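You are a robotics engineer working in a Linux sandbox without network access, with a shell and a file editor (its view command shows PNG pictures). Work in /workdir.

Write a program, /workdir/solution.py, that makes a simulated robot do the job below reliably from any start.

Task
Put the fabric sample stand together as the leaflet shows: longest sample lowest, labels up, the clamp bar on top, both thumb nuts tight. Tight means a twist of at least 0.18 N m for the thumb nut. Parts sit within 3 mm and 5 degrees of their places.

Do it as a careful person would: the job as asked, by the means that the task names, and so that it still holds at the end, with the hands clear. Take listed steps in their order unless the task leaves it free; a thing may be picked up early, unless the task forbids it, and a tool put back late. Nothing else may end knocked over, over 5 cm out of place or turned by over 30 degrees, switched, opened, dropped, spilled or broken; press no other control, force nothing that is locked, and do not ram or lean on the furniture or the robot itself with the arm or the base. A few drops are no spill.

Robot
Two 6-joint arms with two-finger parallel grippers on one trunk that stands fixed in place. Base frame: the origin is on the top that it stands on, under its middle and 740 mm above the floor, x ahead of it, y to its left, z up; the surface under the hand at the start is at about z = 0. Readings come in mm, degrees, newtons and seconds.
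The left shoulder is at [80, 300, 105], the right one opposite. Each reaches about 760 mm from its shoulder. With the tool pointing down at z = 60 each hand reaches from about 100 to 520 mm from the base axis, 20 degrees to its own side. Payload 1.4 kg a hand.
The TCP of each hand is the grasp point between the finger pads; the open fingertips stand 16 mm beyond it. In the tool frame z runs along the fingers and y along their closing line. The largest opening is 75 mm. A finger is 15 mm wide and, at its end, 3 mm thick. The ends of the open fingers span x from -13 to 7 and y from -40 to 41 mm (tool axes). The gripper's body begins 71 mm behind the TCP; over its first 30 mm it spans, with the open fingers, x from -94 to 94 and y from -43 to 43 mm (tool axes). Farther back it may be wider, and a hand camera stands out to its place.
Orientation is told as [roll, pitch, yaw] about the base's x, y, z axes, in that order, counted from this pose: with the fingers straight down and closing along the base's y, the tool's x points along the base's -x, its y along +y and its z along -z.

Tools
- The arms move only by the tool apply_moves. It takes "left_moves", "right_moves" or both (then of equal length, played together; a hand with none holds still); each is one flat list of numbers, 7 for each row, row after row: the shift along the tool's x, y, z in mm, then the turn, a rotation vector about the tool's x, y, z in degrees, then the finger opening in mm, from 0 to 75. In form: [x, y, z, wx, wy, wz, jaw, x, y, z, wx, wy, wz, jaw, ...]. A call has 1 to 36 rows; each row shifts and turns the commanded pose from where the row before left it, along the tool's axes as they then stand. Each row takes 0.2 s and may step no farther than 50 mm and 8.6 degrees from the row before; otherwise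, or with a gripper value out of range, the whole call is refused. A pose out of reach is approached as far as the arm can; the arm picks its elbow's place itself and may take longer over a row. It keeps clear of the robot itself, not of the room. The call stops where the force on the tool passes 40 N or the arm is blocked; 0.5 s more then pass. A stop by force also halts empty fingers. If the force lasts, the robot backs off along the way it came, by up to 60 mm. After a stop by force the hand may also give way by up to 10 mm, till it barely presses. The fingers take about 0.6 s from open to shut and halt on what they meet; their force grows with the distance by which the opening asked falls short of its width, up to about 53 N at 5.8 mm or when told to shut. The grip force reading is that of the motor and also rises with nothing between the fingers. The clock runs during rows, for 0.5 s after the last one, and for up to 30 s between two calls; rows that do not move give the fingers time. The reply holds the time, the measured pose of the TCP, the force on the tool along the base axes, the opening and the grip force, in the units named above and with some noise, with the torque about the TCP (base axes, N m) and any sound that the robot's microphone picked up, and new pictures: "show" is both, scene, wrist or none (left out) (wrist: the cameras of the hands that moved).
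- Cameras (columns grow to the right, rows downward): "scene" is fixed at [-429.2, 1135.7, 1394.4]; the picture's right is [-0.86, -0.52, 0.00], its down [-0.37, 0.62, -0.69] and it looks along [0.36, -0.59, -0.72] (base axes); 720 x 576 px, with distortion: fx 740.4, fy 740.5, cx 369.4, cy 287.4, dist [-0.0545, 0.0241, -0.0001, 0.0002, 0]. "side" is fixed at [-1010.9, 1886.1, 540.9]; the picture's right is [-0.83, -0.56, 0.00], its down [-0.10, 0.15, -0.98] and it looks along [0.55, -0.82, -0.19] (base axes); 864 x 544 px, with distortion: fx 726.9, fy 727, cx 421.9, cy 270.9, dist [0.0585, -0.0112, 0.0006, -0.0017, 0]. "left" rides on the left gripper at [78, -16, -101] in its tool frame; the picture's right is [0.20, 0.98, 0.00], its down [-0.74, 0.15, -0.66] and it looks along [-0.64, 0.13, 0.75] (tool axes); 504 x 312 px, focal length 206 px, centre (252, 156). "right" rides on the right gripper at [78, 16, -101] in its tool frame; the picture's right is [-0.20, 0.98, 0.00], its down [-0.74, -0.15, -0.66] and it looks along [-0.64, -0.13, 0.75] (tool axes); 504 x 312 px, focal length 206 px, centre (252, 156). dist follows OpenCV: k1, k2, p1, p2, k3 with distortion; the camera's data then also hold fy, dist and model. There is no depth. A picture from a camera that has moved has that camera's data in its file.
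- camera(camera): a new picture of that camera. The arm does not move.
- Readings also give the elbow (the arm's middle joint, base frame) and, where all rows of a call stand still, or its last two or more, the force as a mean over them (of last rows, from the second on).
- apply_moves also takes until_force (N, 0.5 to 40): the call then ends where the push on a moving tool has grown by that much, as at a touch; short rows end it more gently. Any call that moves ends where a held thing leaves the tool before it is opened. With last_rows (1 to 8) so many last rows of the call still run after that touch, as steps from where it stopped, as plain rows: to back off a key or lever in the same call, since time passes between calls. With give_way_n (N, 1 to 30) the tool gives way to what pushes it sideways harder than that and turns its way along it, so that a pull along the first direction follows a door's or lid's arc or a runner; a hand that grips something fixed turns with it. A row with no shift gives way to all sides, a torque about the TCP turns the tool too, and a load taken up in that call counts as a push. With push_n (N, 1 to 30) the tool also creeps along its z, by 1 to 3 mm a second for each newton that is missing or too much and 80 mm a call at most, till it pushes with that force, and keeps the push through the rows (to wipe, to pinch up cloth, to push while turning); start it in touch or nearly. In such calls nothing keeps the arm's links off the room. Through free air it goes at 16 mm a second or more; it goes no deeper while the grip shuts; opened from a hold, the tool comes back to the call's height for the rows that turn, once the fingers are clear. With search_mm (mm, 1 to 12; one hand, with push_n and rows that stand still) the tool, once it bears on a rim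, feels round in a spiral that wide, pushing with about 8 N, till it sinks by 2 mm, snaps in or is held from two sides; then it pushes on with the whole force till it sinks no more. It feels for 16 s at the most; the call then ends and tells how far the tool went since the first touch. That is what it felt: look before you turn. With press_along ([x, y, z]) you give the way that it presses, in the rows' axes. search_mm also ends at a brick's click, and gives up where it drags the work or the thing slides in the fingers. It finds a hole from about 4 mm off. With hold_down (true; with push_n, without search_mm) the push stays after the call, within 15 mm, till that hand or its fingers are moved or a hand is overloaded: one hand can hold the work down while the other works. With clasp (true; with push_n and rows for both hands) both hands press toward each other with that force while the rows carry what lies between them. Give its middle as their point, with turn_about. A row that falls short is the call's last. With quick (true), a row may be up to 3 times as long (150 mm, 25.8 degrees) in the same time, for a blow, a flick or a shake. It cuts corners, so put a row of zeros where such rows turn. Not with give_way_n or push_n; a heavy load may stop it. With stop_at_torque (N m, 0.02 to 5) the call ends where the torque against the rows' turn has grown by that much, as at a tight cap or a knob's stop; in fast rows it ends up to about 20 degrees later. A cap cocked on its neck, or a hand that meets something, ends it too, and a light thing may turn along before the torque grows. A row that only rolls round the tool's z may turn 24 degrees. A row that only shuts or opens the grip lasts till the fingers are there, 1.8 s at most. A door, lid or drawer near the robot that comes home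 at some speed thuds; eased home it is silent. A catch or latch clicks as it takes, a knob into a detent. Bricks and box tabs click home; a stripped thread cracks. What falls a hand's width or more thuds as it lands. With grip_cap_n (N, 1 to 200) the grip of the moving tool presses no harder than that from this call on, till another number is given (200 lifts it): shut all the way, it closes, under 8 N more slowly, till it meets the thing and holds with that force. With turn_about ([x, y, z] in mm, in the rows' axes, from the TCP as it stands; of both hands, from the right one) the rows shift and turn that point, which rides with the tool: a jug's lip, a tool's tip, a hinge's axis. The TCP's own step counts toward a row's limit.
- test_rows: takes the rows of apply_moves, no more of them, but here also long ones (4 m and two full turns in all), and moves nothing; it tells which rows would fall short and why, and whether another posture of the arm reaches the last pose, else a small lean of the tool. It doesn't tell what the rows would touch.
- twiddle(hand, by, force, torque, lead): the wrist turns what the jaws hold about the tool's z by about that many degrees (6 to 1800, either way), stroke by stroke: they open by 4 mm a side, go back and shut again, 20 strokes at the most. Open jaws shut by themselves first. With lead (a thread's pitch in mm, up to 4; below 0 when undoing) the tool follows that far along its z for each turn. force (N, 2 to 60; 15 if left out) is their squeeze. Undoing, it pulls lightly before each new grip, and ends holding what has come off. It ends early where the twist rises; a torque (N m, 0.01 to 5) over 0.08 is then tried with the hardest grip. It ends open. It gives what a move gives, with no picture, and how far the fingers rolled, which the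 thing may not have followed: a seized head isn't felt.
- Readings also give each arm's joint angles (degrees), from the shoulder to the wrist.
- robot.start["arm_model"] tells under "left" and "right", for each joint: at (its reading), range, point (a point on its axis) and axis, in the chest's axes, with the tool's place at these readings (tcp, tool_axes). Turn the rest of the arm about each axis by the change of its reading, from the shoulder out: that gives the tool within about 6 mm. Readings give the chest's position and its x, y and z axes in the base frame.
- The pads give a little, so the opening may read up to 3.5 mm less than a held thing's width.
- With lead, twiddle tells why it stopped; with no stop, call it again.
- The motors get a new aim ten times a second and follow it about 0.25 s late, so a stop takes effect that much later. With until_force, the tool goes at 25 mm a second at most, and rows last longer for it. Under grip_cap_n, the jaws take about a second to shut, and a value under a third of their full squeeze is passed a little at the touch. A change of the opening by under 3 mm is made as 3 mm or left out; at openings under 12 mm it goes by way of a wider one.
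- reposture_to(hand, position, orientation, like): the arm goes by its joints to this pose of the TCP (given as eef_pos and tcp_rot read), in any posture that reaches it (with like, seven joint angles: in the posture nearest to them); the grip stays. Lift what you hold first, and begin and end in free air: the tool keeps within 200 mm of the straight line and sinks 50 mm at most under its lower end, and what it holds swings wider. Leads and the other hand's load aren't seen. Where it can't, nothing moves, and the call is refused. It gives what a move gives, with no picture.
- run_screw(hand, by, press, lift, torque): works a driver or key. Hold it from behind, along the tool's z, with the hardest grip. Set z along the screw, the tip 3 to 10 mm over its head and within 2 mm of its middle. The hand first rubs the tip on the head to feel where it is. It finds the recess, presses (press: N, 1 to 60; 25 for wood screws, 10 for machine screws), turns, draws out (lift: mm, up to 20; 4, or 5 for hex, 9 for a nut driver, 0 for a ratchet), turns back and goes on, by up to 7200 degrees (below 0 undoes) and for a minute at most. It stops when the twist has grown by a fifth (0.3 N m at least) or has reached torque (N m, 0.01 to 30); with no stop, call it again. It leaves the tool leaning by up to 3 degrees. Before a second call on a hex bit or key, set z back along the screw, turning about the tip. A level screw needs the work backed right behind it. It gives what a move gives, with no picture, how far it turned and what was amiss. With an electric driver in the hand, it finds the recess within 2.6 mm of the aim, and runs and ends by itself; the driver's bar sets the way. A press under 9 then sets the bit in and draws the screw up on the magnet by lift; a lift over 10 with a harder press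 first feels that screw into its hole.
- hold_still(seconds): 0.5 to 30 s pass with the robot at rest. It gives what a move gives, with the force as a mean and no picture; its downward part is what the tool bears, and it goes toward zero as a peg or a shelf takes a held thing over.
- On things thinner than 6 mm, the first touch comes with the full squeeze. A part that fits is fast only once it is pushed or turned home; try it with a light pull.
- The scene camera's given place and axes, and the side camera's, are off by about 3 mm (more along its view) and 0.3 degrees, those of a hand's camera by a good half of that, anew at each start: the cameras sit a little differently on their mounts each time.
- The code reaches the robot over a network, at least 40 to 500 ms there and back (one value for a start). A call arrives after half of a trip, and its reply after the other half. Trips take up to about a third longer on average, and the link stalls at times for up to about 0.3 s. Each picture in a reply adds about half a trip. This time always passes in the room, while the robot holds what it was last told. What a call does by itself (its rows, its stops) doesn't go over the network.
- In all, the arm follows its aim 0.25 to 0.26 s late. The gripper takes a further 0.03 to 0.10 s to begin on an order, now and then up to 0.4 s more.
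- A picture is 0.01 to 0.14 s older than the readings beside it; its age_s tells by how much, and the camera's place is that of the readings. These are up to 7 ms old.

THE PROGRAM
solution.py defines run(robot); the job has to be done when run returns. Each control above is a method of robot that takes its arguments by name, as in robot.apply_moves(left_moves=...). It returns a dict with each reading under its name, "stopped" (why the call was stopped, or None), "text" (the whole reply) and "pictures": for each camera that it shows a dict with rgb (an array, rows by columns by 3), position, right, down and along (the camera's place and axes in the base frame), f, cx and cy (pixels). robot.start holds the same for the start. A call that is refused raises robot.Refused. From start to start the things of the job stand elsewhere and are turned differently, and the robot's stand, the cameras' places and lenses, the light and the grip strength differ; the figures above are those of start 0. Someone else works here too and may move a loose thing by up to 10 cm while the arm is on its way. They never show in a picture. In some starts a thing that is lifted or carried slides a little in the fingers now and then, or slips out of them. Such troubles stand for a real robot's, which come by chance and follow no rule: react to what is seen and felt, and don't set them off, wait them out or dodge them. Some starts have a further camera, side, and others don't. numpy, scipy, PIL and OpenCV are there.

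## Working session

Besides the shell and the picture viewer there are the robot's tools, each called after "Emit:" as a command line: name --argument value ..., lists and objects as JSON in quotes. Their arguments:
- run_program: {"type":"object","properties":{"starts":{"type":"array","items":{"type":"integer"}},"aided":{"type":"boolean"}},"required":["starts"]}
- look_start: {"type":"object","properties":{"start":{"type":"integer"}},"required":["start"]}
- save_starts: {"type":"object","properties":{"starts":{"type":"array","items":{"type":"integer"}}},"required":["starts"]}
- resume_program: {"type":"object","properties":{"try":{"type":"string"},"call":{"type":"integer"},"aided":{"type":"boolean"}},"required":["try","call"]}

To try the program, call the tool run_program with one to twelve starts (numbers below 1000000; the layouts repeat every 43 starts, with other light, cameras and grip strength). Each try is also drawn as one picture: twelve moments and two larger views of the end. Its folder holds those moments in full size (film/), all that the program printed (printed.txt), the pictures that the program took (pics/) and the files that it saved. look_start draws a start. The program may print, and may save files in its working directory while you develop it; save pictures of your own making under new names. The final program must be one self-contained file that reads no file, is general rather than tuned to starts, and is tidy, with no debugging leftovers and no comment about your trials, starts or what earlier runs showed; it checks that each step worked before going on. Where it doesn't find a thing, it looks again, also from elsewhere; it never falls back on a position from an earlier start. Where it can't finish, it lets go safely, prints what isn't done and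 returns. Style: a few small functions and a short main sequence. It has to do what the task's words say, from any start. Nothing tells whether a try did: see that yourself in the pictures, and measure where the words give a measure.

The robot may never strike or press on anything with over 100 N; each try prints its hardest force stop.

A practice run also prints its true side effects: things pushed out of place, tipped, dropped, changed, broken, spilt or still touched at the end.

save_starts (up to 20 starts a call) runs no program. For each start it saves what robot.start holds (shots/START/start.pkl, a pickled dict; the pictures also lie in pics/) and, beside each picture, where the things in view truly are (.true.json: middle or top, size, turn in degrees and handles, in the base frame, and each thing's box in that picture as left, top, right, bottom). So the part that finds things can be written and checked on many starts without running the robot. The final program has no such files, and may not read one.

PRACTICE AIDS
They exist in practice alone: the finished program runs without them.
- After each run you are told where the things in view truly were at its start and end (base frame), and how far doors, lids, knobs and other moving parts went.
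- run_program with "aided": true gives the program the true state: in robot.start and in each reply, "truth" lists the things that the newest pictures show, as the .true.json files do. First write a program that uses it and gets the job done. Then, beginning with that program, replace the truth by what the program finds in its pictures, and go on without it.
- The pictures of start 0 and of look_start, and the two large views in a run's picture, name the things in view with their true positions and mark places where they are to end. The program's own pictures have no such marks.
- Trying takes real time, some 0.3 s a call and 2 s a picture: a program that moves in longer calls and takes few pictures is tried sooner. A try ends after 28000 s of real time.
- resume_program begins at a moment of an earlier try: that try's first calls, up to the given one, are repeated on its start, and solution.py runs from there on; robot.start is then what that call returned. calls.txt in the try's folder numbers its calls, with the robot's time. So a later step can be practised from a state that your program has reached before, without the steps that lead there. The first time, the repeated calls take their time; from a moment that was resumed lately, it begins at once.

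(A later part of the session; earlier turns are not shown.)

```bash
cd /workdir && ls -la . src x t runs && wc -l src/* x/*
```

```text
.:
total 112
drwxr-xr-x 11 agent agent  4096 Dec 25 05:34 .
drwxr-xr-x 22 root  root   4096 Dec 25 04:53 ..
drwxr-xr-x  2 agent agent  4096 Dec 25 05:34 __pycache__
-rw-r--r--  1 agent agent   261 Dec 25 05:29 build.py
-rw-r--r--  1 agent agent  2155 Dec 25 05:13 dev.py
-rw-r--r--  1 agent agent   792 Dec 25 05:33 devlog.py
-rw-r--r--  1 agent agent  2089 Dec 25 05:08 kin.py
-rw-r--r--  1 agent agent  1789 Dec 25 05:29 lib.py
drwxr-xr-x  2 agent agent  4096 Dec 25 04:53 pics
drwxr-xr-x 14 agent agent  4096 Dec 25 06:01 runs
drwxr-xr-x 52 agent agent  4096 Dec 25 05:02 shots
-rw-r--r--  1 agent agent 34013 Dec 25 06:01 solution.py
drwxr-xr-x  2 agent agent  4096 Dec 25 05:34 src
drwxr-xr-x  3 agent agent  4096 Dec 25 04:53 start0
drwxr-xr-x  2 agent agent  4096 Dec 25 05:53 t
drwxr-xr-x  2 agent agent  4096 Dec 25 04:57 v
-rw-r--r--  1 agent agent  5355 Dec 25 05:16 vis.py
drwxr-xr-x  2 agent agent  4096 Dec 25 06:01 x

runs:
total 56
drwxr-xr-x 14 agent agent 4096 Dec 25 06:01 .
drwxr-xr-x 11 agent agent 4096 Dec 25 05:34 ..
drwxr-xr-x  4 agent agent 4096 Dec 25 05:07 004_start0
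drwxr-xr-x  4 agent agent 4096 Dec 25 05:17 005_start0
drwxr-xr-x  4 agent agent 4096 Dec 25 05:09 005_start43
drwxr-xr-x  4 agent agent 4096 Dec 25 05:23 006_start0
drwxr-xr-x  4 agent agent 4096 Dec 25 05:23 006_start44
drwxr-xr-x  4 agent agent 4096 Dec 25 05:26 007_start44
drwxr-xr-x  4 agent agent 4096 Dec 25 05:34 008_start0
drwxr-xr-x  4 agent agent 4096 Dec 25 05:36 009_start0
drwxr-xr-x  4 agent agent 4096 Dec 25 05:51 010_start0
drwxr-xr-x  4 agent agent 4096 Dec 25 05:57 011_start0
drwxr-xr-x  4 agent agent 4096 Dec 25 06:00 012_start0
drwxr-xr-x  4 agent agent 4096 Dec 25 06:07 013_start0

src:
total 48
drwxr-xr-x  2 agent agent 4096 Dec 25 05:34 .
drwxr-xr-x 11 agent agent 4096 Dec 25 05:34 ..
-rw-r--r--  1 agent agent 5137 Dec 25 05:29 a_geom.py
-rw-r--r--  1 agent agent 2257 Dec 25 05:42 b_parts.py
-rw-r--r--  1 agent agent 9546 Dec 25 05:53 c_view.py
-rw-r--r--  1 agent agent 6889 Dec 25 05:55 d_map.py
-rw-r--r--  1 agent agent 5188 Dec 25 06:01 e_arm.py

t:
total 100
drwxr-xr-x  2 agent agent  4096 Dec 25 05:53 .
drwxr-xr-x 11 agent agent  4096 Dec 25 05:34 ..
-rw-r--r--  1 agent agent  2484 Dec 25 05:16 ba.py
-rw-r--r--  1 agent agent  3667 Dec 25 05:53 ba2.py
-rw-r--r--  1 agent agent  1148 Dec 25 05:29 ekf.py
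-rw-r--r--  1 agent agent 54453 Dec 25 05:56 err.pkl
-rw-r--r--  1 agent agent  1670 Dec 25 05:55 err.py
-rw-r--r--  1 agent agent  2162 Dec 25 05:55 err2.py
-rw-r--r--  1 agent agent   910 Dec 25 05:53 hold.py
-rw-r--r--  1 agent agent   638 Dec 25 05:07 mont.py
-rw-r--r--  1 agent agent  2047 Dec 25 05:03 plan.py
-rw-r--r--  1 agent agent   773 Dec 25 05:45 stiff.py

x:
total 28
drwxr-xr-x  2 agent agent 4096 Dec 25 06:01 .
drwxr-xr-x 11 agent agent 4096 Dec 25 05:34 ..
-rw-r--r--  1 agent agent 3203 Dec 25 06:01 common.py
-rw-r--r--  1 agent agent 3330 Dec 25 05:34 e1.py
-rw-r--r--  1 agent agent 2598 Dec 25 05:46 e2.py
-rw-r--r--  1 agent agent 1125 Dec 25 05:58 e3.py
-rw-r--r--  1 agent agent 1781 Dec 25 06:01 e4.py
  129 src/a_geom.py
   53 src/b_parts.py
  180 src/c_view.py
  129 src/d_map.py
  116 src/e_arm.py
   62 x/common.py
   65 x/e1.py
   38 x/e2.py
   17 x/e3.py
   29 x/e4.py
  818 total
```

```bash
cd /workdir && cat src/a_geom.py src/b_parts.py src/c_view.py
```

```text
"""Put the fabric sample stand together.

The cameras feed one map that holds the places of the parts and the errors of the arms.
Each part is taken by a planned grasp, measured in the hand, and lowered onto the posts.
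Lengths are in mm, angles in degrees, forces in newtons.
"""
from dataclasses import dataclass
from itertools import product

import cv2
import numpy as np
from numpy.linalg import inv, norm
from scipy.spatial.transform import Rotation

# ---------------------------------------------------------------- geometry and kinematics

DOWN = np.diag([-1.0, 1.0, -1.0])
UP = np.array([0.0, 0.0, 1.0])
BASES = {"left": np.array([60.0, 300.0]), "right": np.array([60.0, -300.0])}
SHOULDER_OUT, SHOULDER_HEIGHT = 20.0, 105.1
LINKS = np.array([264.0, 252.24, 74.0])
ELBOW_STRAIGHT = 13.77
WRIST_IN_TOOL = np.array([-44.0, 0.0, -166.3])
JOINT_LOW = np.array([-140.0, -80.0, 26.0, -85.0, -80.0, -114.0])
JOINT_HIGH = np.array([140.0, 110.0, 165.0, 85.0, 80.0, 114.0])
FINGERTIP = 16.0


def rot(vector):
    return cv2.Rodrigues(np.radians(np.asarray(vector, float)))[0]


def rotvec(matrix):
    return Rotation.from_matrix(matrix).as_rotvec(degrees=True)


def unit(angle):
    return np.array([np.cos(np.radians(angle)), np.sin(np.radians(angle)), 0.0])


def heading(vector):
    return np.degrees(np.arctan2(vector[..., 1], vector[..., 0]))


def wrap(angle):
    return (angle + 180) % 360 - 180


def pose(position=(0, 0, 0), turn=np.eye(3)):
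    matrix = np.eye(4)
    matrix[:3, :3], matrix[:3, 3] = turn, position
    return matrix


def planar(x, y, yaw, z=0.0):
    return pose((x, y, z), rot((0, 0, yaw)))


def raised(poses, height):
    return pose((0, 0, height)) @ poses


def nudged(frame, twist):
    """The frame shifted by twist[:3] and turned about its own origin by twist[3:]."""
    return pose(frame[:3, 3] + twist[:3], rot(twist[3:]) @ frame[:3, :3])


def twist_between(start, end):
    return np.r_[end[:3, 3] - start[:3, 3], rotvec(end[:3, :3] @ start[:3, :3].T)]


def apply(frames, points):
    return np.asarray(points, float) @ np.swapaxes(frames[..., :3, :3], -1, -2) + frames[..., None, :3, 3]


def arm_points(side, joints):
    """Shoulder, elbow, wrist pitch joint and wrist middle for joints of shape (..., 6)."""
    pitch = np.radians(np.cumsum(joints[..., 1:4], -1) - [0, ELBOW_STRAIGHT, 0])
    zero = np.zeros_like(pitch[..., :1])
    out = SHOULDER_OUT + np.concatenate([zero, np.cumsum(LINKS * np.sin(pitch), -1)], -1)
    up = SHOULDER_HEIGHT + np.concatenate([zero, np.cumsum(LINKS * np.cos(pitch), -1)], -1)
    swing = np.radians(joints[..., :1])
    return np.stack([BASES[side][0] + out * np.cos(swing), BASES[side][1] + out * np.sin(swing), up], -1)


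def forward(side, joints):
    """Tool poses for joints (swing, shoulder, elbow, wrist pitch, wrist yaw, roll)."""
    joints = np.asarray(joints, float)
    flat = joints.reshape(-1, 6)
    wrist = np.c_[flat[:, 1:4].sum(1) - 180, flat[:, 4:]]
    turn = Rotation.from_rotvec(flat[:, :1] * UP, degrees=True) * Rotation.from_euler("YXZ", wrist, degrees=True)
    poses = np.tile(np.eye(4), (len(flat), 1, 1))
    poses[:, :3, :3] = turn.as_matrix() @ DOWN
    poses[:, :3, 3] = arm_points(side, flat)[:, 3] - poses[:, :3, :3] @ WRIST_IN_TOOL
    return poses.reshape(joints.shape[:-1] + (4, 4))


def inverse(side, poses):
    """Joints for tool poses; the elbow comes out straight where a pose is too far away."""
    wrist = poses[..., :3, 3] + poses[..., :3, :3] @ WRIST_IN_TOOL
    offset = wrist[..., :2] - BASES[side]
    swing = np.arctan2(offset[..., 1], offset[..., 0])
    turn = poses[..., :3, :3] @ DOWN
    cos, sin = np.cos(swing)[..., None], np.sin(swing)[..., None]
    along, across = cos * turn[..., 0, :] + sin * turn[..., 1, :], cos * turn[..., 1, :] - sin * turn[..., 0, :]
    pitch = np.arctan2(along[..., 2], turn[..., 2, 2])
    yaw, roll = -np.arcsin(np.clip(across[..., 2], -1, 1)), np.arctan2(across[..., 0], across[..., 1])
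    out = norm(offset, axis=-1) - SHOULDER_OUT + LINKS[2] * np.sin(pitch)
    up = wrist[..., 2] - SHOULDER_HEIGHT + LINKS[2] * np.cos(pitch)
    bend = np.arccos(np.clip((out**2 + up**2 - LINKS[0]**2 - LINKS[1]**2) / (2 * LINKS[0] * LINKS[1]), -1, 1))
    shoulder = np.arctan2(out, up) - np.arctan2(LINKS[1] * np.sin(bend), LINKS[0] + LINKS[1] * np.cos(bend))
    elbow = bend + np.radians(ELBOW_STRAIGHT)
    return np.degrees(np.stack([swing, shoulder, elbow, pitch + np.pi - shoulder - elbow, yaw, roll], -1))


def read_pose(reply, side):
    turn = Rotation.from_euler("xyz", reply[side + "_tcp_rot"], degrees=True).as_matrix()
    return pose(reply[side + "_eef_pos"], turn @ DOWN)


def tool_pose(position, yaw=0.0, lean=0.0):
    """Fingers down, closing across the direction yaw, with their tips swung ahead by lean."""
    return pose(position, rot((0, 0, yaw)) @ rot((0, -lean, 0)) @ DOWN)


def sensitivity(function, at, step=0.05):
    """Columns: the twist of the frame function(at) for a unit change of each entry of at."""
    frame = function(at)
    return np.array([twist_between(frame, function(at + step * one)) / step for one in np.eye(len(at))]).T
# ---------------------------------------------------------------- the parts

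HOLE_FROM_END, HOLE_SPACING = 22.0, 58.0
POSTS = np.array([[42.0, 0.0, 98.0], [100.0, 0.0, 98.0]])


@dataclass(eq=False)
class Part:
    """A part of the stand. Its frame lies in the middle of its underside, x toward its holes."""
    name: str
    kind: str
    size: tuple
    colour: tuple
    where: str = "lost"
    base: float = 0.0
    slot: slice = None

    @property
    def holes(self):
        far = self.size[0] / 2 - HOLE_FROM_END
        return np.array([[far - HOLE_SPACING, 0, self.size[2]], [far, 0, self.size[2]]])

    def outline(self, step=6.0):
        """Points around the underside and their outward normals."""
        half = np.array([*self.size[:2], 0]) / 2
        if self.kind == "nut":
            normals = np.array([unit(angle) for angle in range(0, 360, 12)])
            return normals * half, normals
        points, normals = [], []
        for angle in range(0, 360, 90):
            normal, tangent = unit(angle), unit(angle + 90)
            reach = abs(tangent @ half) - 4
            for along in np.linspace(-reach, reach, int(2 * reach / step) + 2):
                points.append(normal * half + tangent * along)
                normals.append(normal)
        return np.array(points), np.array(normals)


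def kit():
    """The foot and the parts in the leaflet's order, with their colours as parts of the table's."""
    return [
        Part("foot", "foot", (280, 95.4, 19), (0.33, 0.34, 0.37)),
        Part("navy sample", "sample", (250, 50, 8), (0.31, 0.37, 0.58)),
        Part("teal sample", "sample", (229, 50, 8), (0.26, 0.60, 0.68)),
        Part("green sample", "sample", (208, 50, 8), (0.52, 0.66, 0.42)),
        Part("yellow sample", "sample", (187, 50, 8), (1.06, 0.94, 0.27)),
        Part("red sample", "sample", (166, 50, 8), (0.93, 0.45, 0.38)),
        Part("beige sample", "sample", (145, 50, 8), (1.0, 0.97, 0.90)),
        Part("grey sample", "sample", (124, 50, 8), (0.70, 0.70, 0.76)),
        Part("clamp bar", "bar", (102, 50, 10), (0.56, 0.42, 0.36)),
        Part("first thumb nut", "nut", (25, 25, 17), (0.85, 0.63, 0.25)),
        Part("second thumb nut", "nut", (25, 25, 17), (0.85, 0.63, 0.25)),
    ]
# ---------------------------------------------------------------- pictures

GAMMA = 2.0
FINGER = np.array([[x, y, 18] for x in (8, -14) for y in (-1, 5)]
                  + [[x, y, -50] for x in (9, -32) for y in (-1, 28)]
                  + [[x, y, -72] for x in (9, -50) for y in (-1, 28)], float)
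PALM = np.array(list(product((9, -94), (-46, 46), (-69, -100))), float)


def camera_frame(picture):
    left, _, right = np.linalg.svd(np.array([picture["right"], picture["down"], picture["along"]]).T)
    return pose(picture["position"], left @ right)


class View:
    """A picture with its camera and a mask of the pixels that the robot doesn't cover."""

    def __init__(self, name, picture):
        self.name, self.picture = name, picture
        self.camera = camera_frame(picture)
        self.image = cv2.GaussianBlur((picture["rgb"].astype(np.float32) / 255)**GAMMA, (0, 0), 0.7)
        self.free = np.ones(self.image.shape[:2], np.uint8)
        self.readings = self.slack = None

    def project(self, points):
        """Pixels and depths of points."""
        local = (points - self.camera[:3, 3]) @ self.camera[:3, :3]
        depth = local[..., 2]
        flat = local[..., :2] / np.maximum(depth, 1.0)[..., None]
        lens = self.picture
        if lens.get("dist") is not None:
            k1, k2, p1, p2, k3 = lens["dist"]
            square = np.minimum((flat**2).sum(-1, keepdims=True), 2.0)
            flat = flat * (1 + square * (k1 + square * (k2 + square * k3)) + 2 * (flat @ [[p2], [p1]])) + square * [p2, p1]
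        return flat * [lens["f"], lens.get("fy") or lens["f"]] + [lens["cx"] - 0.5, lens["cy"] - 0.5], depth

    def cover(self, points):
        """Mask the hull of points."""
        pixels, depth = self.project(points)
        if (depth > 10).sum() > 2:
            hull = cv2.convexHull(np.int32(np.clip(pixels[depth > 10], -5000, 5000).round()))
            cv2.fillConvexPoly(self.free, hull, 0)

    def sample(self, pixels, image=None):
        grid = np.clip(pixels, -1e4, 1e4).astype(np.float32).reshape(len(pixels), -1, 2)
        image = self.image if image is None else image
        values = cv2.remap(image, grid, None, cv2.INTER_LINEAR, borderMode=cv2.BORDER_CONSTANT)
        return values.reshape(pixels.shape[:-1] + image.shape[2:])

    def shows(self, points, blockers=()):
        """Which points are in the picture and hidden neither by the robot nor by blockers."""
        pixels, depth = self.project(points)
        free = cv2.erode(self.free, np.ones((5, 5)), borderValue=0)
        seen = (depth > 30) & (self.sample(pixels, free) > 0)
        for size, frame in blockers:
            seen &= ~crosses_box(self.camera[:3, 3], points, size, frame)
        return seen

    def pull(self, points, directions):
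        """How the pixels of points move along image directions for each mm that the points move."""
        local = (points - self.camera[:3, 3]) @ self.camera[:3, :3]
        depth = local[:, 2:]
        gradient = np.c_[directions, -(directions * local[:, :2]).sum(1, keepdims=True) / depth]
        return (gradient * self.picture["f"] / depth) @ self.camera[:3, :3].T


def crosses_box(eye, points, size, frame, margin=2.0):
    start, ends = apply(inv(frame), [eye])[0], apply(inv(frame), points)
    high = np.array([size[0] / 2, size[1] / 2, size[2]]) + margin
    low = np.array([-high[0], -high[1], 0])
    rays = ends - start + 1e-9
    first, second = (low - start) / rays, (high - start) / rays
    enter, leave = np.minimum(first, second).max(-1), np.maximum(first, second).min(-1)
    return (enter < leave) & (enter < 1) & (leave > 0)


def tint(light):
    """Brightness and two hues on a log scale, scaled so that shade counts for little."""
    red, green, blue = np.moveaxis(np.log(light + 0.003) / GAMMA, -1, 0)
    return np.stack([(red + green + blue) / 9, red - green, blue - green], -1)


def face_tint(view, part, frame, blockers):
    """The tint of the part's upper face, or None where too little of it is in view."""
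    points = apply(frame, part.outline()[0] * 0.6 + UP * part.size[2])
    points = points[view.shows(points, blockers)]
    return np.median(tint(view.sample(view.project(points)[0])), 0) if len(points) > 3 else None


def visible_edges(view, part, frame, blockers):
    """Points on the part's edges, their outward normals, and the sign of the step in brightness there."""
    points, normals = part.outline()
    points, normals = apply(frame, points), normals @ frame[:3, :3].T
    facing = ((view.camera[:3, 3] - points) * normals).sum(1) > 0
    top = points + frame[:3, 2] * part.size[2]
    use_top = ~facing if part.kind == "nut" else np.ones(len(top), bool)
    use_bottom = facing & (part.kind != "foot")
    name_plate = (normals @ frame[:3, 0] < -0.5) & (part.kind == "foot")
    signs = np.r_[-1.0 * (facing & ~name_plate)[use_top], np.full(use_bottom.sum(), part.kind != "nut")]
    points, normals = np.r_[top[use_top], points[use_bottom]], np.r_[normals[use_top], normals[use_bottom]]
    seen = view.shows(points, blockers)
    return points[seen], normals[seen], signs[seen]


def match_edges(view, part, frame, blockers, radius):
    """Edge points, the image normals there, how far along them the picture has each edge (or nan), how clearly."""
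    points, outward, signs = visible_edges(view, part, frame, blockers)
    if len(points) == 0:
        return points, np.zeros((0, 2)), np.zeros(0), np.zeros(0)
    pixels = view.project(points)[0]
    along = view.project(points + np.cross(frame[:3, 2], outward))[0] - pixels
    along /= norm(along, axis=1, keepdims=True) + 1e-9
    across = along[:, ::-1] * [-1, 1]
    across *= np.sign(((view.project(points + outward)[0] - pixels) * across).sum(1))[:, None]
    steps = np.arange(-radius - 3, radius + 3.1, 0.5)
    spread = np.arange(-1, 2) * (0.5 if part.kind == "nut" else 1.5)
    grid = pixels[:, None, None] + steps[:, None, None] * across[:, None, None] + spread[:, None] * along[:, None, None]
    light, free = view.sample(grid).mean(2), view.sample(grid[:, :, 1], view.free) > 0
    inner, outer, steps = light[:, :-8], light[:, 8:], steps[4:-4]
    slope = (light[:, 5:-3] - light[:, 3:-5]) * 255 / GAMMA
    strength = np.where(signs[:, None] == 0, norm(slope, axis=2), signs[:, None] * slope.sum(2) / np.sqrt(3))
    gain = ((inner + outer).mean(2) / 2 + 0.003)**(1 / GAMMA - 1) * free[:, 3:-5] * free[:, 5:-3]
    appeal = strength * gain * np.exp(-0.5 * (steps / radius)**2)
    face = face_tint(view, part, frame, blockers)
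    if face is not None and part.kind != "nut":
        unlike = np.where(signs[:, None] > 0, 0, norm(tint(inner) - face, axis=2))
        appeal /= 1 + (unlike / 0.12)**2
    appeal[:, 1:-1] *= (strength[:, 1:-1] >= strength[:, :-2]) & (strength[:, 1:-1] >= strength[:, 2:])
    each, peak = np.arange(len(points)), 1 + np.argmax(appeal[:, 1:-1], 1)
    before, best, after = (strength[each, peak + k] for k in (-1, 0, 1))
    offset = steps[peak] + 0.25 * (before - after) / np.minimum(before - 2 * best + after, -1e-6)
    clear = appeal[each, peak]
    return points, across, np.where(clear > 1.5, offset, np.nan), clear**2 / (clear**2 + 10**2)


def match_holes(view, part, frame, blockers, radius=3.0):
    """For each hole in view: its middle and where the picture has it, in the plane of the part's face."""
    steps = np.arange(-12, 12.1, 0.5)
    flat = np.stack(np.meshgrid(steps, steps, [0]), -1)[:, :, 0]
    rim = norm(flat, axis=-1)
    found = []
    for hole in part.holes:
        points = apply(frame, hole + flat)
        if not view.shows(points[rim < 9], blockers).all():
            continue
        patch = view.sample(view.project(points)[0])**(1 / GAMMA)
        face = np.median(patch[rim > 9], axis=0)
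        contrast = norm(patch - face, axis=-1)
        contrast = np.clip(contrast / (0.5 * np.percentile(contrast[rim < 8], 85) + 1e-6), 0.4, 1) - 0.4
        middle = np.zeros(3)
        for _ in range(8):
            weight = contrast * (norm(flat - middle, axis=-1) < 8.5)
            middle = (flat * weight[..., None]).sum((0, 1)) / (weight.sum() + 1e-9)
        core = patch[norm(flat - middle, axis=-1) < 3].mean()
        if norm(middle) < radius and core < 0.85 * face.mean():
            found.append(apply(frame, [hole, hole + middle]))
    return found


def measure(view, part, frame, blockers, radius, holes=False):
    """Misfits in pixels between the picture and the part at frame, with the points and their pull."""
    matches = match_edges(view, part, frame, blockers, radius)
    points, across, misfit, weight = (column[~np.isnan(matches[2])] for column in matches)
    for expected, found in match_holes(view, part, frame, blockers, 6.0) if holes else ():
        points, across = np.r_[points, [expected] * 2], np.r_[across, np.eye(2)]
        misfit = np.r_[misfit, view.project(found)[0] - view.project(expected)[0]]
        weight = np.r_[weight, 15.0, 15.0]
    weight = weight / (1 + (misfit / max(0.5, radius / 3))**2)
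    return points, view.pull(points, across), misfit, weight


def twist_rows(points, pull, origin):
    """How misfits answer to a twist of the points about origin."""
    return np.c_[pull, np.radians(np.cross(points - origin, pull))]


def support(view, part, frame, blockers):
    """How many edge points of the part should be seen, and which share of them the picture confirms."""
    misfit = match_edges(view, part, frame, blockers, 3)[2]
    return len(misfit), (np.abs(misfit) < 1.3).sum() / max(len(misfit), 1)
```

```bash
cd /workdir && cat src/d_map.py src/e_arm.py
```

```text
# ---------------------------------------------------------------- the map

JOINT_ERROR = np.array([0.6, 0.7, 0.7, 1.0, 1.0, 3.5])
JOINT_DRIFT = np.array([0.08, 0.08, 0.12, 0.12, 0.12, 0.12])
BACKLASH = np.array([0.135, 0.04, 0.02, 0.03, 0.12, 0.13])
STAND_ERROR = np.array([2.0, 2.0, 3.0, 0.7, 0.8, 0.2])
BACKLASH_ERROR = np.array([0.05, 0.02, 0.02, 0.03, 0.06, 0.06])
MOUNT_ERROR = np.array([2.0, 2.0, 2.0, 0.3, 0.3, 0.3])
SCENE_ERROR = np.array([4.0, 4.0, 4.0, 0.3, 0.3, 0.3])
SCALE_ERROR = np.full(6, 0.6)
MID_JOINTS = np.array([0.0, 20.0, 80.0, 65.0, 0.0, 0.0])
HOLD_ERROR = np.array([5.0, 1.5, 2.0, 2.0, 3.0, 2.0])


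class World:
    """A Kalman filter over the places of the parts and the errors of arms and cameras."""

    def __init__(self, start):
        self.parts = kit()
        self.foot = self.parts[0]
        self.mounts = {side: inv(read_pose(start, side)) @ camera_frame(start["pictures"][side]) for side in BASES}
        self.last_joints = {side: inverse(side, read_pose(start, side)) for side in BASES}
        arm_error = np.r_[JOINT_ERROR, JOINT_DRIFT, SCALE_ERROR, BACKLASH_ERROR, STAND_ERROR, MOUNT_ERROR]
        spreads = [arm_error, arm_error, SCENE_ERROR] + [np.ones(3)] * len(self.parts)
        ends = np.cumsum([len(spread) for spread in spreads])
        slots = [slice(end - len(spread), end) for end, spread in zip(ends, spreads)]
        self.slots = dict(zip(("left", "right", "scene"), slots))
        for part, slot in zip(self.parts, slots[3:]):
            part.slot = slot
        self.state, self.covariance = np.zeros(ends[-1]), np.diag(np.concatenate(spreads)**2)

    def frame(self, part):
        return planar(*self.state[part.slot], part.base)

    def place(self, part, frame, where="table", spread=15.0):
        """Forget what was known of the part's place and start afresh from frame."""
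        self.state[part.slot] = *frame[:2, 3], heading(frame[:3, 0])
        self.covariance[part.slot], self.covariance[:, part.slot] = 0, 0
        self.covariance[part.slot, part.slot] = np.diag([spread, spread, spread / 2])**2
        part.where, part.base = where, 0.0 if where == "table" else frame[2, 3]

    def lying(self):
        return [part for part in self.parts if part.where == "table"]

    def blockers(self, but=None):
        return [(part.size, self.frame(part)) for part in self.parts
                if part.where in ("table", "stand") and part is not but]

    def joint_error(self, side, readings, slack, errors=None):
        """How far the links stand from their motors; slack runs from -1 to 1 through the gears' play."""
        offset, drift, scale, backlash = (self.state[self.slots[side]] if errors is None else errors)[:24].reshape(4, 6)
        return offset + drift + scale * (readings - MID_JOINTS) / 100 - (BACKLASH + backlash) * slack

    def stand(self, side, errors=None):
        """The shift and tilt of an arm's base."""
        base = pose((*BASES[side], 0))
        return nudged(base, (self.state[self.slots[side]] if errors is None else errors)[24:30]) @ inv(base)

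    def camera(self, view, errors):
        if view.name not in BASES:
            return nudged(camera_frame(view.picture), errors)
        joints = view.readings + self.joint_error(view.name, view.readings, view.slack, errors)
        tool = self.stand(view.name, errors) @ forward(view.name, joints)
        return tool @ nudged(self.mounts[view.name], errors[30:])

    def aim_view(self, view):
        view.camera = self.camera(view, self.state[self.slots[view.name]])

    def age(self, side, joints):
        """Let the part of an arm's error that hangs on its posture fade with the way it has gone."""
        keep = np.exp(-0.05 - norm(joints - self.last_joints[side]) / 60)
        drift = np.arange(6, 12) + self.slots[side].start
        self.state[drift] *= keep
        self.covariance[drift] *= keep
        self.covariance[:, drift] *= keep
        self.covariance[drift, drift] += (1 - keep**2) * JOINT_DRIFT**2
        self.last_joints[side] = joints

    def rows(self, view, part, by_errors, radius, blockers):
        """The misfits of one part, their weights, and how they answer to the state."""
        frame = self.frame(part)
        points, pull, misfit, weight = measure(view, part, frame, self.blockers(part) + blockers, radius)
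        rows = np.zeros((len(misfit), len(self.state)))
        rows[:, self.slots[view.name]] = -twist_rows(points, pull, view.camera[:3, 3]) @ by_errors
        rows[:, part.slot] = twist_rows(points, pull, frame[:3, 3])[:, [0, 1, 5]]
        return rows, misfit, weight

    def absorb(self, view, parts, radii=(4, 3, 2, 2), blockers=()):
        """Fit the state to the edges of these parts in the view."""
        prior, information = self.state.copy(), inv(self.covariance)
        by_errors = sensitivity(lambda errors: self.camera(view, errors), prior[self.slots[view.name]])
        total = information
        for radius in radii if parts else ():
            self.aim_view(view)
            measured = [self.rows(view, part, by_errors, radius, list(blockers)) for part in parts]
            rows, misfit, weight = (np.concatenate(column) for column in zip(*measured))
            weighted = rows.T * weight / max(1.0, radius / 2)**2
            total = information + weighted @ rows
            self.state += np.linalg.solve(total, weighted @ misfit - information @ (self.state - prior))
        self.covariance = inv(total)
        self.aim_view(view)

    def view(self, name, picture, opening=0.0, slack=0.0):
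        """The picture with the best known place of its camera and with the gripper masked."""
        view = View(name, picture)
        if name in BASES:
            view.readings, view.slack = inverse(name, view.camera @ inv(self.mounts[name])), slack
            view.camera = self.mounts[name]
            finger = FINGER + [0, opening / 2, 0]
            for hull in (finger, finger * [1, -1, 1], PALM):
                view.cover(hull)
            self.age(name, view.readings)
        self.aim_view(view)
        return view


def fit_hold(view, part, tool, hold, radii=(8, 6, 4, 3, 2, 2)):
    """The part's frame in the tool's, from its edges and holes in the hand's picture."""
    frame, moved = tool @ hold, np.zeros(6)
    axes = np.kron(np.eye(2), frame[:3, :3])
    information = axes @ np.diag(HOLD_ERROR**-2) @ axes.T
    pivot = tool[:3, 3] + FINGERTIP * tool[:3, 2]
    for radius in radii:
        points, pull, misfit, weight = measure(view, part, frame, [], radius, holes=part.kind != "nut")
        rows = twist_rows(points, pull, pivot)
        weighted = rows.T * weight / max(1.0, radius / 2)**2
        change = np.linalg.solve(information + weighted @ rows, weighted @ misfit - information @ moved)
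        frame, moved = nudged(pose(pivot), change) @ pose(-pivot) @ frame, moved + change
    return inv(tool) @ frame
# ---------------------------------------------------------------- the arms

DEAD_BAND = np.array([0.25, 0.9, 0.65, 0.8, 0.75, 0.75])
LEVERS = np.array([7.5, 7.0, 5.5, 4.2, 3.0, 1.6])


class Trouble(Exception):
    """A step didn't work."""


class Arm:
    """One arm, driven in joint space with a lead that makes up for the friction in its joints."""

    def __init__(self, robot, world, side):
        self.robot, self.world, self.side = robot, world, side
        self.reply = robot.start
        self.aim = self.readings
        self.way, self.slack, self.trim = np.zeros((3, 6))
        self.jaw = 75.0
        self.part = self.hold = None

    def sensed(self, name):
        return self.reply[f"{self.side}_{name}"]

    @property
    def readings(self):
        return inverse(self.side, read_pose(self.reply, self.side))

    @property
    def joints(self):
        """Where the links truly stand."""
        return self.readings + self.world.joint_error(self.side, self.readings, self.slack)

    @property
    def tool(self):
        return self.world.stand(self.side) @ forward(self.side, self.joints)

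    @property
    def load(self):
        """The frame of the part in the hand."""
        return self.tool @ self.hold

    def solve(self, poses):
        return inverse(self.side, inv(self.world.stand(self.side)) @ poses)

    def rows_to(self, aim, step):
        for count in range(1, 200):
            poses = forward(self.side, np.linspace(self.aim, aim, count + 1))
            changes = inv(poses[:-1]) @ poses[1:]
            shifts, turns = changes[:, :3, 3], rotvec(changes[:, :3, :3])
            if norm(shifts, axis=1).max() <= step and norm(turns, axis=1).max() <= 8.4:
                break
        self.aim = np.array(aim)
        return np.c_[shifts, turns, np.full(count, self.jaw)]

    def play(self, aims, step=45.0, rest=1, **options):
        """Send the command through these joint values."""
        rows = np.concatenate([self.rows_to(aim, step) for aim in [*aims, *[aims[-1]] * rest]])
        for chunk in np.array_split(rows, -(-len(rows) // 36)):
            self.reply = self.robot.apply_moves(**{self.side + "_moves": chunk.ravel().tolist()}, **options)
            if self.reply["stopped"] or "out of reach" in self.reply["text"]:
                self.aim = self.readings
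                raise Trouble(f"the {self.side} arm was stopped")

    def sync(self):
        """Make sure of the commanded pose; the hand has to be in free air."""
        self.aim = self.readings
        tool = forward(self.side, self.aim)
        turn = Rotation.from_matrix(tool[:3, :3] @ DOWN).as_euler("xyz", degrees=True)
        self.reply = self.robot.reposture_to(hand=self.side, position=tool[:3, 3].tolist(), orientation=turn.tolist())

    def move(self, path, **options):
        """Bring the links through these angles."""
        aims, passed = [], [self.readings]
        for before, after in zip([self.joints, *path], path):
            self.way = np.where(abs(after - before) * LEVERS > 0.3, np.sign(after - before), self.way)
            passed.append(after - self.world.joint_error(self.side, after, self.way))
            aims.append(passed[-1] + self.way * DEAD_BAND + self.trim)
        self.play(aims, **options)
        self.track(passed[:-1])

    def track(self, passed):
        """Follow the play in the gears along the readings passed."""
        for change in np.diff([*passed, self.readings], axis=0):
            self.slack = np.clip(self.slack + change / BACKLASH.max(), -1, 1)

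    def line(self, target, start=None, spacing=25.0, **options):
        """Move the tool straight to the target."""
        start = self.tool if start is None else start
        twist = twist_between(start, target)
        count = int(max(norm(twist[:3]) / spacing, norm(twist[3:]) / 8)) + 1
        self.move(self.solve(np.array([nudged(start, twist * (k + 1) / count) for k in range(count)])), **options)

    def hover(self, target, rise=10.0):
        """Come to the target from above, each joint always from the same side, and learn from what is missed."""
        goal, above = self.solve(np.array([target, raised(target, rise)]))
        way = np.where(abs(goal - above) * LEVERS > 4, np.sign(goal - above), 1)
        back = above - way * np.maximum(0, 4 / LEVERS - way * (goal - above))
        self.move([above, back, back, (back + goal) / 2, goal])
        self.trim += 0.7 * np.clip(goal - self.joints, -1.5, 1.5)

    def dip(self, depth):
        """Lower the tool by the shoulder alone, which leaves its place over the stand as it is."""
        start = self.readings
        lever = norm(self.tool[:2, 3] - BASES[self.side]) - SHOULDER_OUT
        turn = np.eye(6)[1] * (np.degrees(depth / lever) + np.sign(depth) * DEAD_BAND[1])
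        self.play([start + self.trim + turn * share for share in (0.4, 0.7, 1)])
        self.track([start])

    def grip(self, jaw, **options):
        self.jaw = jaw
        self.play([self.aim], rest=2, **options)

    def look(self):
        picture = self.robot.camera(camera=self.side)["pictures"][self.side]
        return self.world.view(self.side, picture, self.sensed("width"), self.slack)
```

```bash
cd /workdir && cat x/common.py x/e4.py lib.py devlog.py build.py
```

```text
import sys;sys.path.insert(0,'/workdir')
import lib,pickle
from devlog import Logged
np.set_printoptions(precision=2,suppress=True,linewidth=170)
def grasp(along,lean,flip=0): return tool_pose((along,0,0),flip,lean)@pose((0,0,-FINGERTIP))
def line(arm,A,B,n=3):
    tw=twist_between(A,B)
    return [arm.solve(nudged(A,tw*k/n)) for k in range(1,n+1)]
def survey(R,arm,radii=(6,4,3,2,2),tag=''):
    w=arm.world;v=arm.look()
    near=[p for p in w.lying() if norm(w.frame(p)[:3,3]-v.camera[:3,3])<480]
    bl=[]
    if arm.part:
        h0=arm.hold;arm.hold=fit_hold(v,arm.part,arm.tool,arm.hold)
        R.say('hold change',twist_between(arm.tool@h0,arm.load),support(v,arm.part,arm.load,[]))
        bl=[(arm.part.size,arm.load)]
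    T0=arm.tool
    w.absorb(v,near,radii,bl)
    R.say('tool change',twist_between(T0,arm.tool),[(p.name[:4],*np.round(support(v,p,w.frame(p),w.blockers(p)+bl),2).tolist()) for p in near if support(v,p,w.frame(p),w.blockers(p)+bl)[0]>5])
    it=[(p,w.frame(p)) for p in near]+([(arm.part,arm.load)] if arm.part else [])
    cv2.imwrite(f'd{R.n:03d}{tag}.png',lib.draw(v,it,2,True)[...,::-1])
    return v
def settle(R,arm,T,tol=0.35,n=10):
    q=arm.solve(T)
    for i in range(n):
        e=q-arm.joints
        R.say('  settle',e,twist_between(arm.tool,T))
        if (abs(e)*LEVERS<tol*np.array([1,3,1,1,1,1])).all(): break
        arm.move([q])
def run(robot):
    R=Logged(robot)
    try: main(R)
    finally: R.dump()
def pick(R,a,p,G,first,zs=(-4,)):
    w=a.world;side=a.side;a.trim*=0
    a.move([a.solve(raised(w.frame(p)@G,110))]);survey(R,a,(16,12,8,5,3,2,2) if first else (6,4,3,2,2))
    a.line(raised(w.frame(p)@G,30));survey(R,a)
    T=w.frame(p)@G
    for i in range(3):
        a.hover(raised(T,14));e=twist_between(raised(T,14),a.tool);R.say('hover',e)
        if norm(e[:2])<1.5 and abs(e[2])<3: break
    for z in zs:
        a.line(raised(T,z),spacing=5);R.say('down',z,twist_between(T,a.tool),a.sensed('ft_force'))
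    a.grip(0);R.say('grip',a.sensed('width'),a.sensed('finger_force'),twist_between(T,a.tool))
    a.part,a.hold=p,inv(a.tool)@w.frame(p);p.where='hand'
    survey(R,a);a.trim*=0
    a.line(raised(T,115))
def tr(a,p,R):
    return [(t['centre'],t['yaw'],t['tilt']) for t in R.log[-1]['reply']['truth'] if t['size'][1]==p.size[0] or p.kind=='nut' and 'nut' in t['name'] and t['centre'][2]>12]
def thread(R,a,goal,holes,posts):
    tried=[];grid=np.array(list(product(np.arange(-5,5.1,.25),repeat=2)))
    chance=np.exp(-.5*(grid**2).sum(1)/1.3**2)+.01*np.exp(-.5*(grid**2).sum(1)/3**2)
    for i in range(40):
        gain=cv2.GaussianBlur(chance.reshape(41,41),(0,0),2).ravel();off=grid[gain.argmax()]
        a.hover(pose((*off,104))@goal@inv(a.hold))
        d=apply(a.load,holes)-posts;at=d.mean(0);yaw=twist_between(goal,a.load)[5]
        ok=gain[norm(grid-at[:2],axis=1).argmin()]>.6*gain.max() and abs(yaw)<.6 and at[2]>1.5
        R.say('hover',off,at,twist_between(goal,a.load)[3:],ok)
        if not ok: continue
        a.dip(at[2]+8);d=apply(a.load,holes)-posts;R.say('  dip',d.ravel(),a.sensed('ft_force'))
        if d[:,2].max()<-4: return d.mean(0)[:2]
        chance*=1-.85*np.exp(-(norm(grid-at[:2],axis=1)/.9)**4)
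def main(R):
    w=World(R.start)
    for p,F in lib.true_frames(w,lib.truth(0)).items(): w.place(p,F,spread=1.0)
    arms={s:Arm(R,w,s) for s in BASES}
    for a in arms.values(): a.sync()
    for k,(side,pi,along,lean) in enumerate([('right',1,45,22),('left',2,50,22),('left',5,25,22),('right',4,40,22)]):
        a=arms[side];p=w.parts[pi];G=grasp(along,lean)
        pick(R,a,p,G,k<2)
        goal=w.frame(w.foot)@pose((POSTS[1,0]-p.holes[1,0],0,0))
        sg=1 if side=='left' else -1
        a.move([a.solve(pose((0,sg*105,112))@goal@inv(a.hold))]);survey(R,a);R.say('est',a.load[:3,3],tr(a,p,R))
        goal=w.frame(w.foot)@pose((POSTS[1,0]-p.holes[1,0],0,0))
        a.move([a.solve(raised(goal,116)@inv(a.hold))])
        for rep in range(2):
            off=thread(R,a,goal,p.holes*[1,1,0],apply(w.frame(w.foot),POSTS))
            if rep==0: a.dip(-20)
        if off is None: return
        g=pose((*off,0))@goal
        for z in (19+8*k+6,19+8*k-5):
            a.line(raised(g,z)@inv(a.hold),spacing=12,step=12);R.say('ins',z,twist_between(goal,a.load),a.sensed('ft_force'))
        a.grip(72);a.part=None;w.place(p,raised(goal,19+8*k),'stand',1)
        T=a.tool;a.line(raised(T,135-T[2,3]));survey(R,a);R.say(tr(a,p,R));a.trim*=0
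        a.move([a.solve(tool_pose((380,sg*290,135),0,10))])
    a=arms['right'];p=w.parts[-1];F=w.frame(p);F=planar(*F[:2,3],30);w.place(p,F,spread=1);G=raised(grasp(0,24),4)
    pick(R,a,p,G,False,(0,))
    survey(R,a);R.say('est',a.load[:3,3],tr(a,p,R))
    post=apply(w.frame(w.foot),POSTS)[0];goal=planar(*post[:2],70)
    a.move([a.solve(pose((20,-60,115))@goal@inv(a.hold))]);survey(R,a);R.say('est',a.load[:3,3],tr(a,p,R))
    pickle.dump((w.state,w.covariance,a.hold,a.aim,a.trim,a.slack,R.n),open('/workdir/x/ck.pkl','wb'))
import glob,pickle,json,os,time
for _f in sorted(glob.glob('/workdir/src/[a-y]_*.py')): exec(compile(open(_f).read(),_f,'exec'))
np.set_printoptions(precision=2,suppress=True,linewidth=170)
def truth(s):
    T={}
    for f in sorted(glob.glob(f'/workdir/shots/{s%43}/pics/*.true.json')):
        for th in json.load(open(f))['things']: T[(th['name'],tuple(th['centre']))]=th
    return list(T.values())
def true_frames(world,things):
    out={};nuts=[p for p in world.parts if p.kind=='nut']
    for t in things:
        if t['name']=='thumb nut': p=nuts.pop(0)
        elif t['name'] in('fabric sample','clamp bar','sample stand foot'): p=[p for p in world.parts if p.size[0]==t['size'][1]][0]
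        else: continue
        out[p]=planar(*t['centre'][:2],t['yaw']+90)
    return out
def draw(view,items,k=2,mask=False):
    im=cv2.resize(view.picture['rgb'],None,fx=k,fy=k,interpolation=cv2.INTER_CUBIC)
    if mask:
        cs,_=cv2.findContours(cv2.resize(view.free,None,fx=k,fy=k),cv2.RETR_LIST,cv2.CHAIN_APPROX_NONE);cv2.drawContours(im,cs,-1,(255,0,255))
    for p,F in items:
        P=p.outline()[0]+[0,0,p.size[2]]
        if p.kind=='foot': P=np.r_[P,POSTS]
        elif p.kind!='nut': P=np.r_[P,p.holes]
        else: P=np.r_[P,p.outline()[0]]
        uv,z=view.project(apply(F,P))
        for u in uv[z>20]:
            if abs(u).max()<3000: cv2.circle(im,tuple(np.int32((u*k+(k-1)/2)*16)),int(14),(0,255,0),-1,cv2.LINE_AA,4)
    return im
def sheet(ims,cols,name='/workdir/v/m.png'):
    H=max(i.shape[0] for i in ims);W=max(i.shape[1] for i in ims)
    ims=[cv2.copyMakeBorder(i,0,H-i.shape[0],0,W-i.shape[1],0) for i in ims]
    while len(ims)%cols: ims.append(ims[0]*0)
    cv2.imwrite(name,np.vstack([np.hstack(ims[i:i+cols]) for i in range(0,len(ims),cols)])[...,::-1])
import pickle,time,sys
import numpy as np
class Logged:
    """wraps the robot, keeps every call and reply"""
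    def __init__(s,robot,first=0):
        s._r=robot;s.start=robot.start;s.Refused=robot.Refused;s.log=[dict(name='start',kw={},reply=dict(robot.start))];s.n=first
        s.f=open('dbg.txt','w')
    def say(s,*a):
        print(f'[{s.n}]',*a,file=s.f,flush=True)
    def __getattr__(s,name):
        fn=getattr(s._r,name)
        def call(**kw):
            t=time.time();r=fn(**kw);s.n+=1
            s.log.append(dict(name=name,kw=kw,reply=dict(r),n=s.n,dt=time.time()-t))
            if r.get('stopped') or 'out of reach' in r['text']: s.say('STOP',r['stopped'],r['text'][:300])
            return r
        return call
    def dump(s): pickle.dump(s.log,open('log.pkl','wb'))
import sys,glob
# build.py [extra files...]: joins src/[a-z]_*.py (+ extras) into solution.py
fs=sorted(glob.glob('/workdir/src/[a-y]_*.py'))+sys.argv[1:]
txt='\n\n'.join(open(f).read().rstrip('\n')+'\n' for f in fs)
open('/workdir/solution.py','w').write(txt)
```

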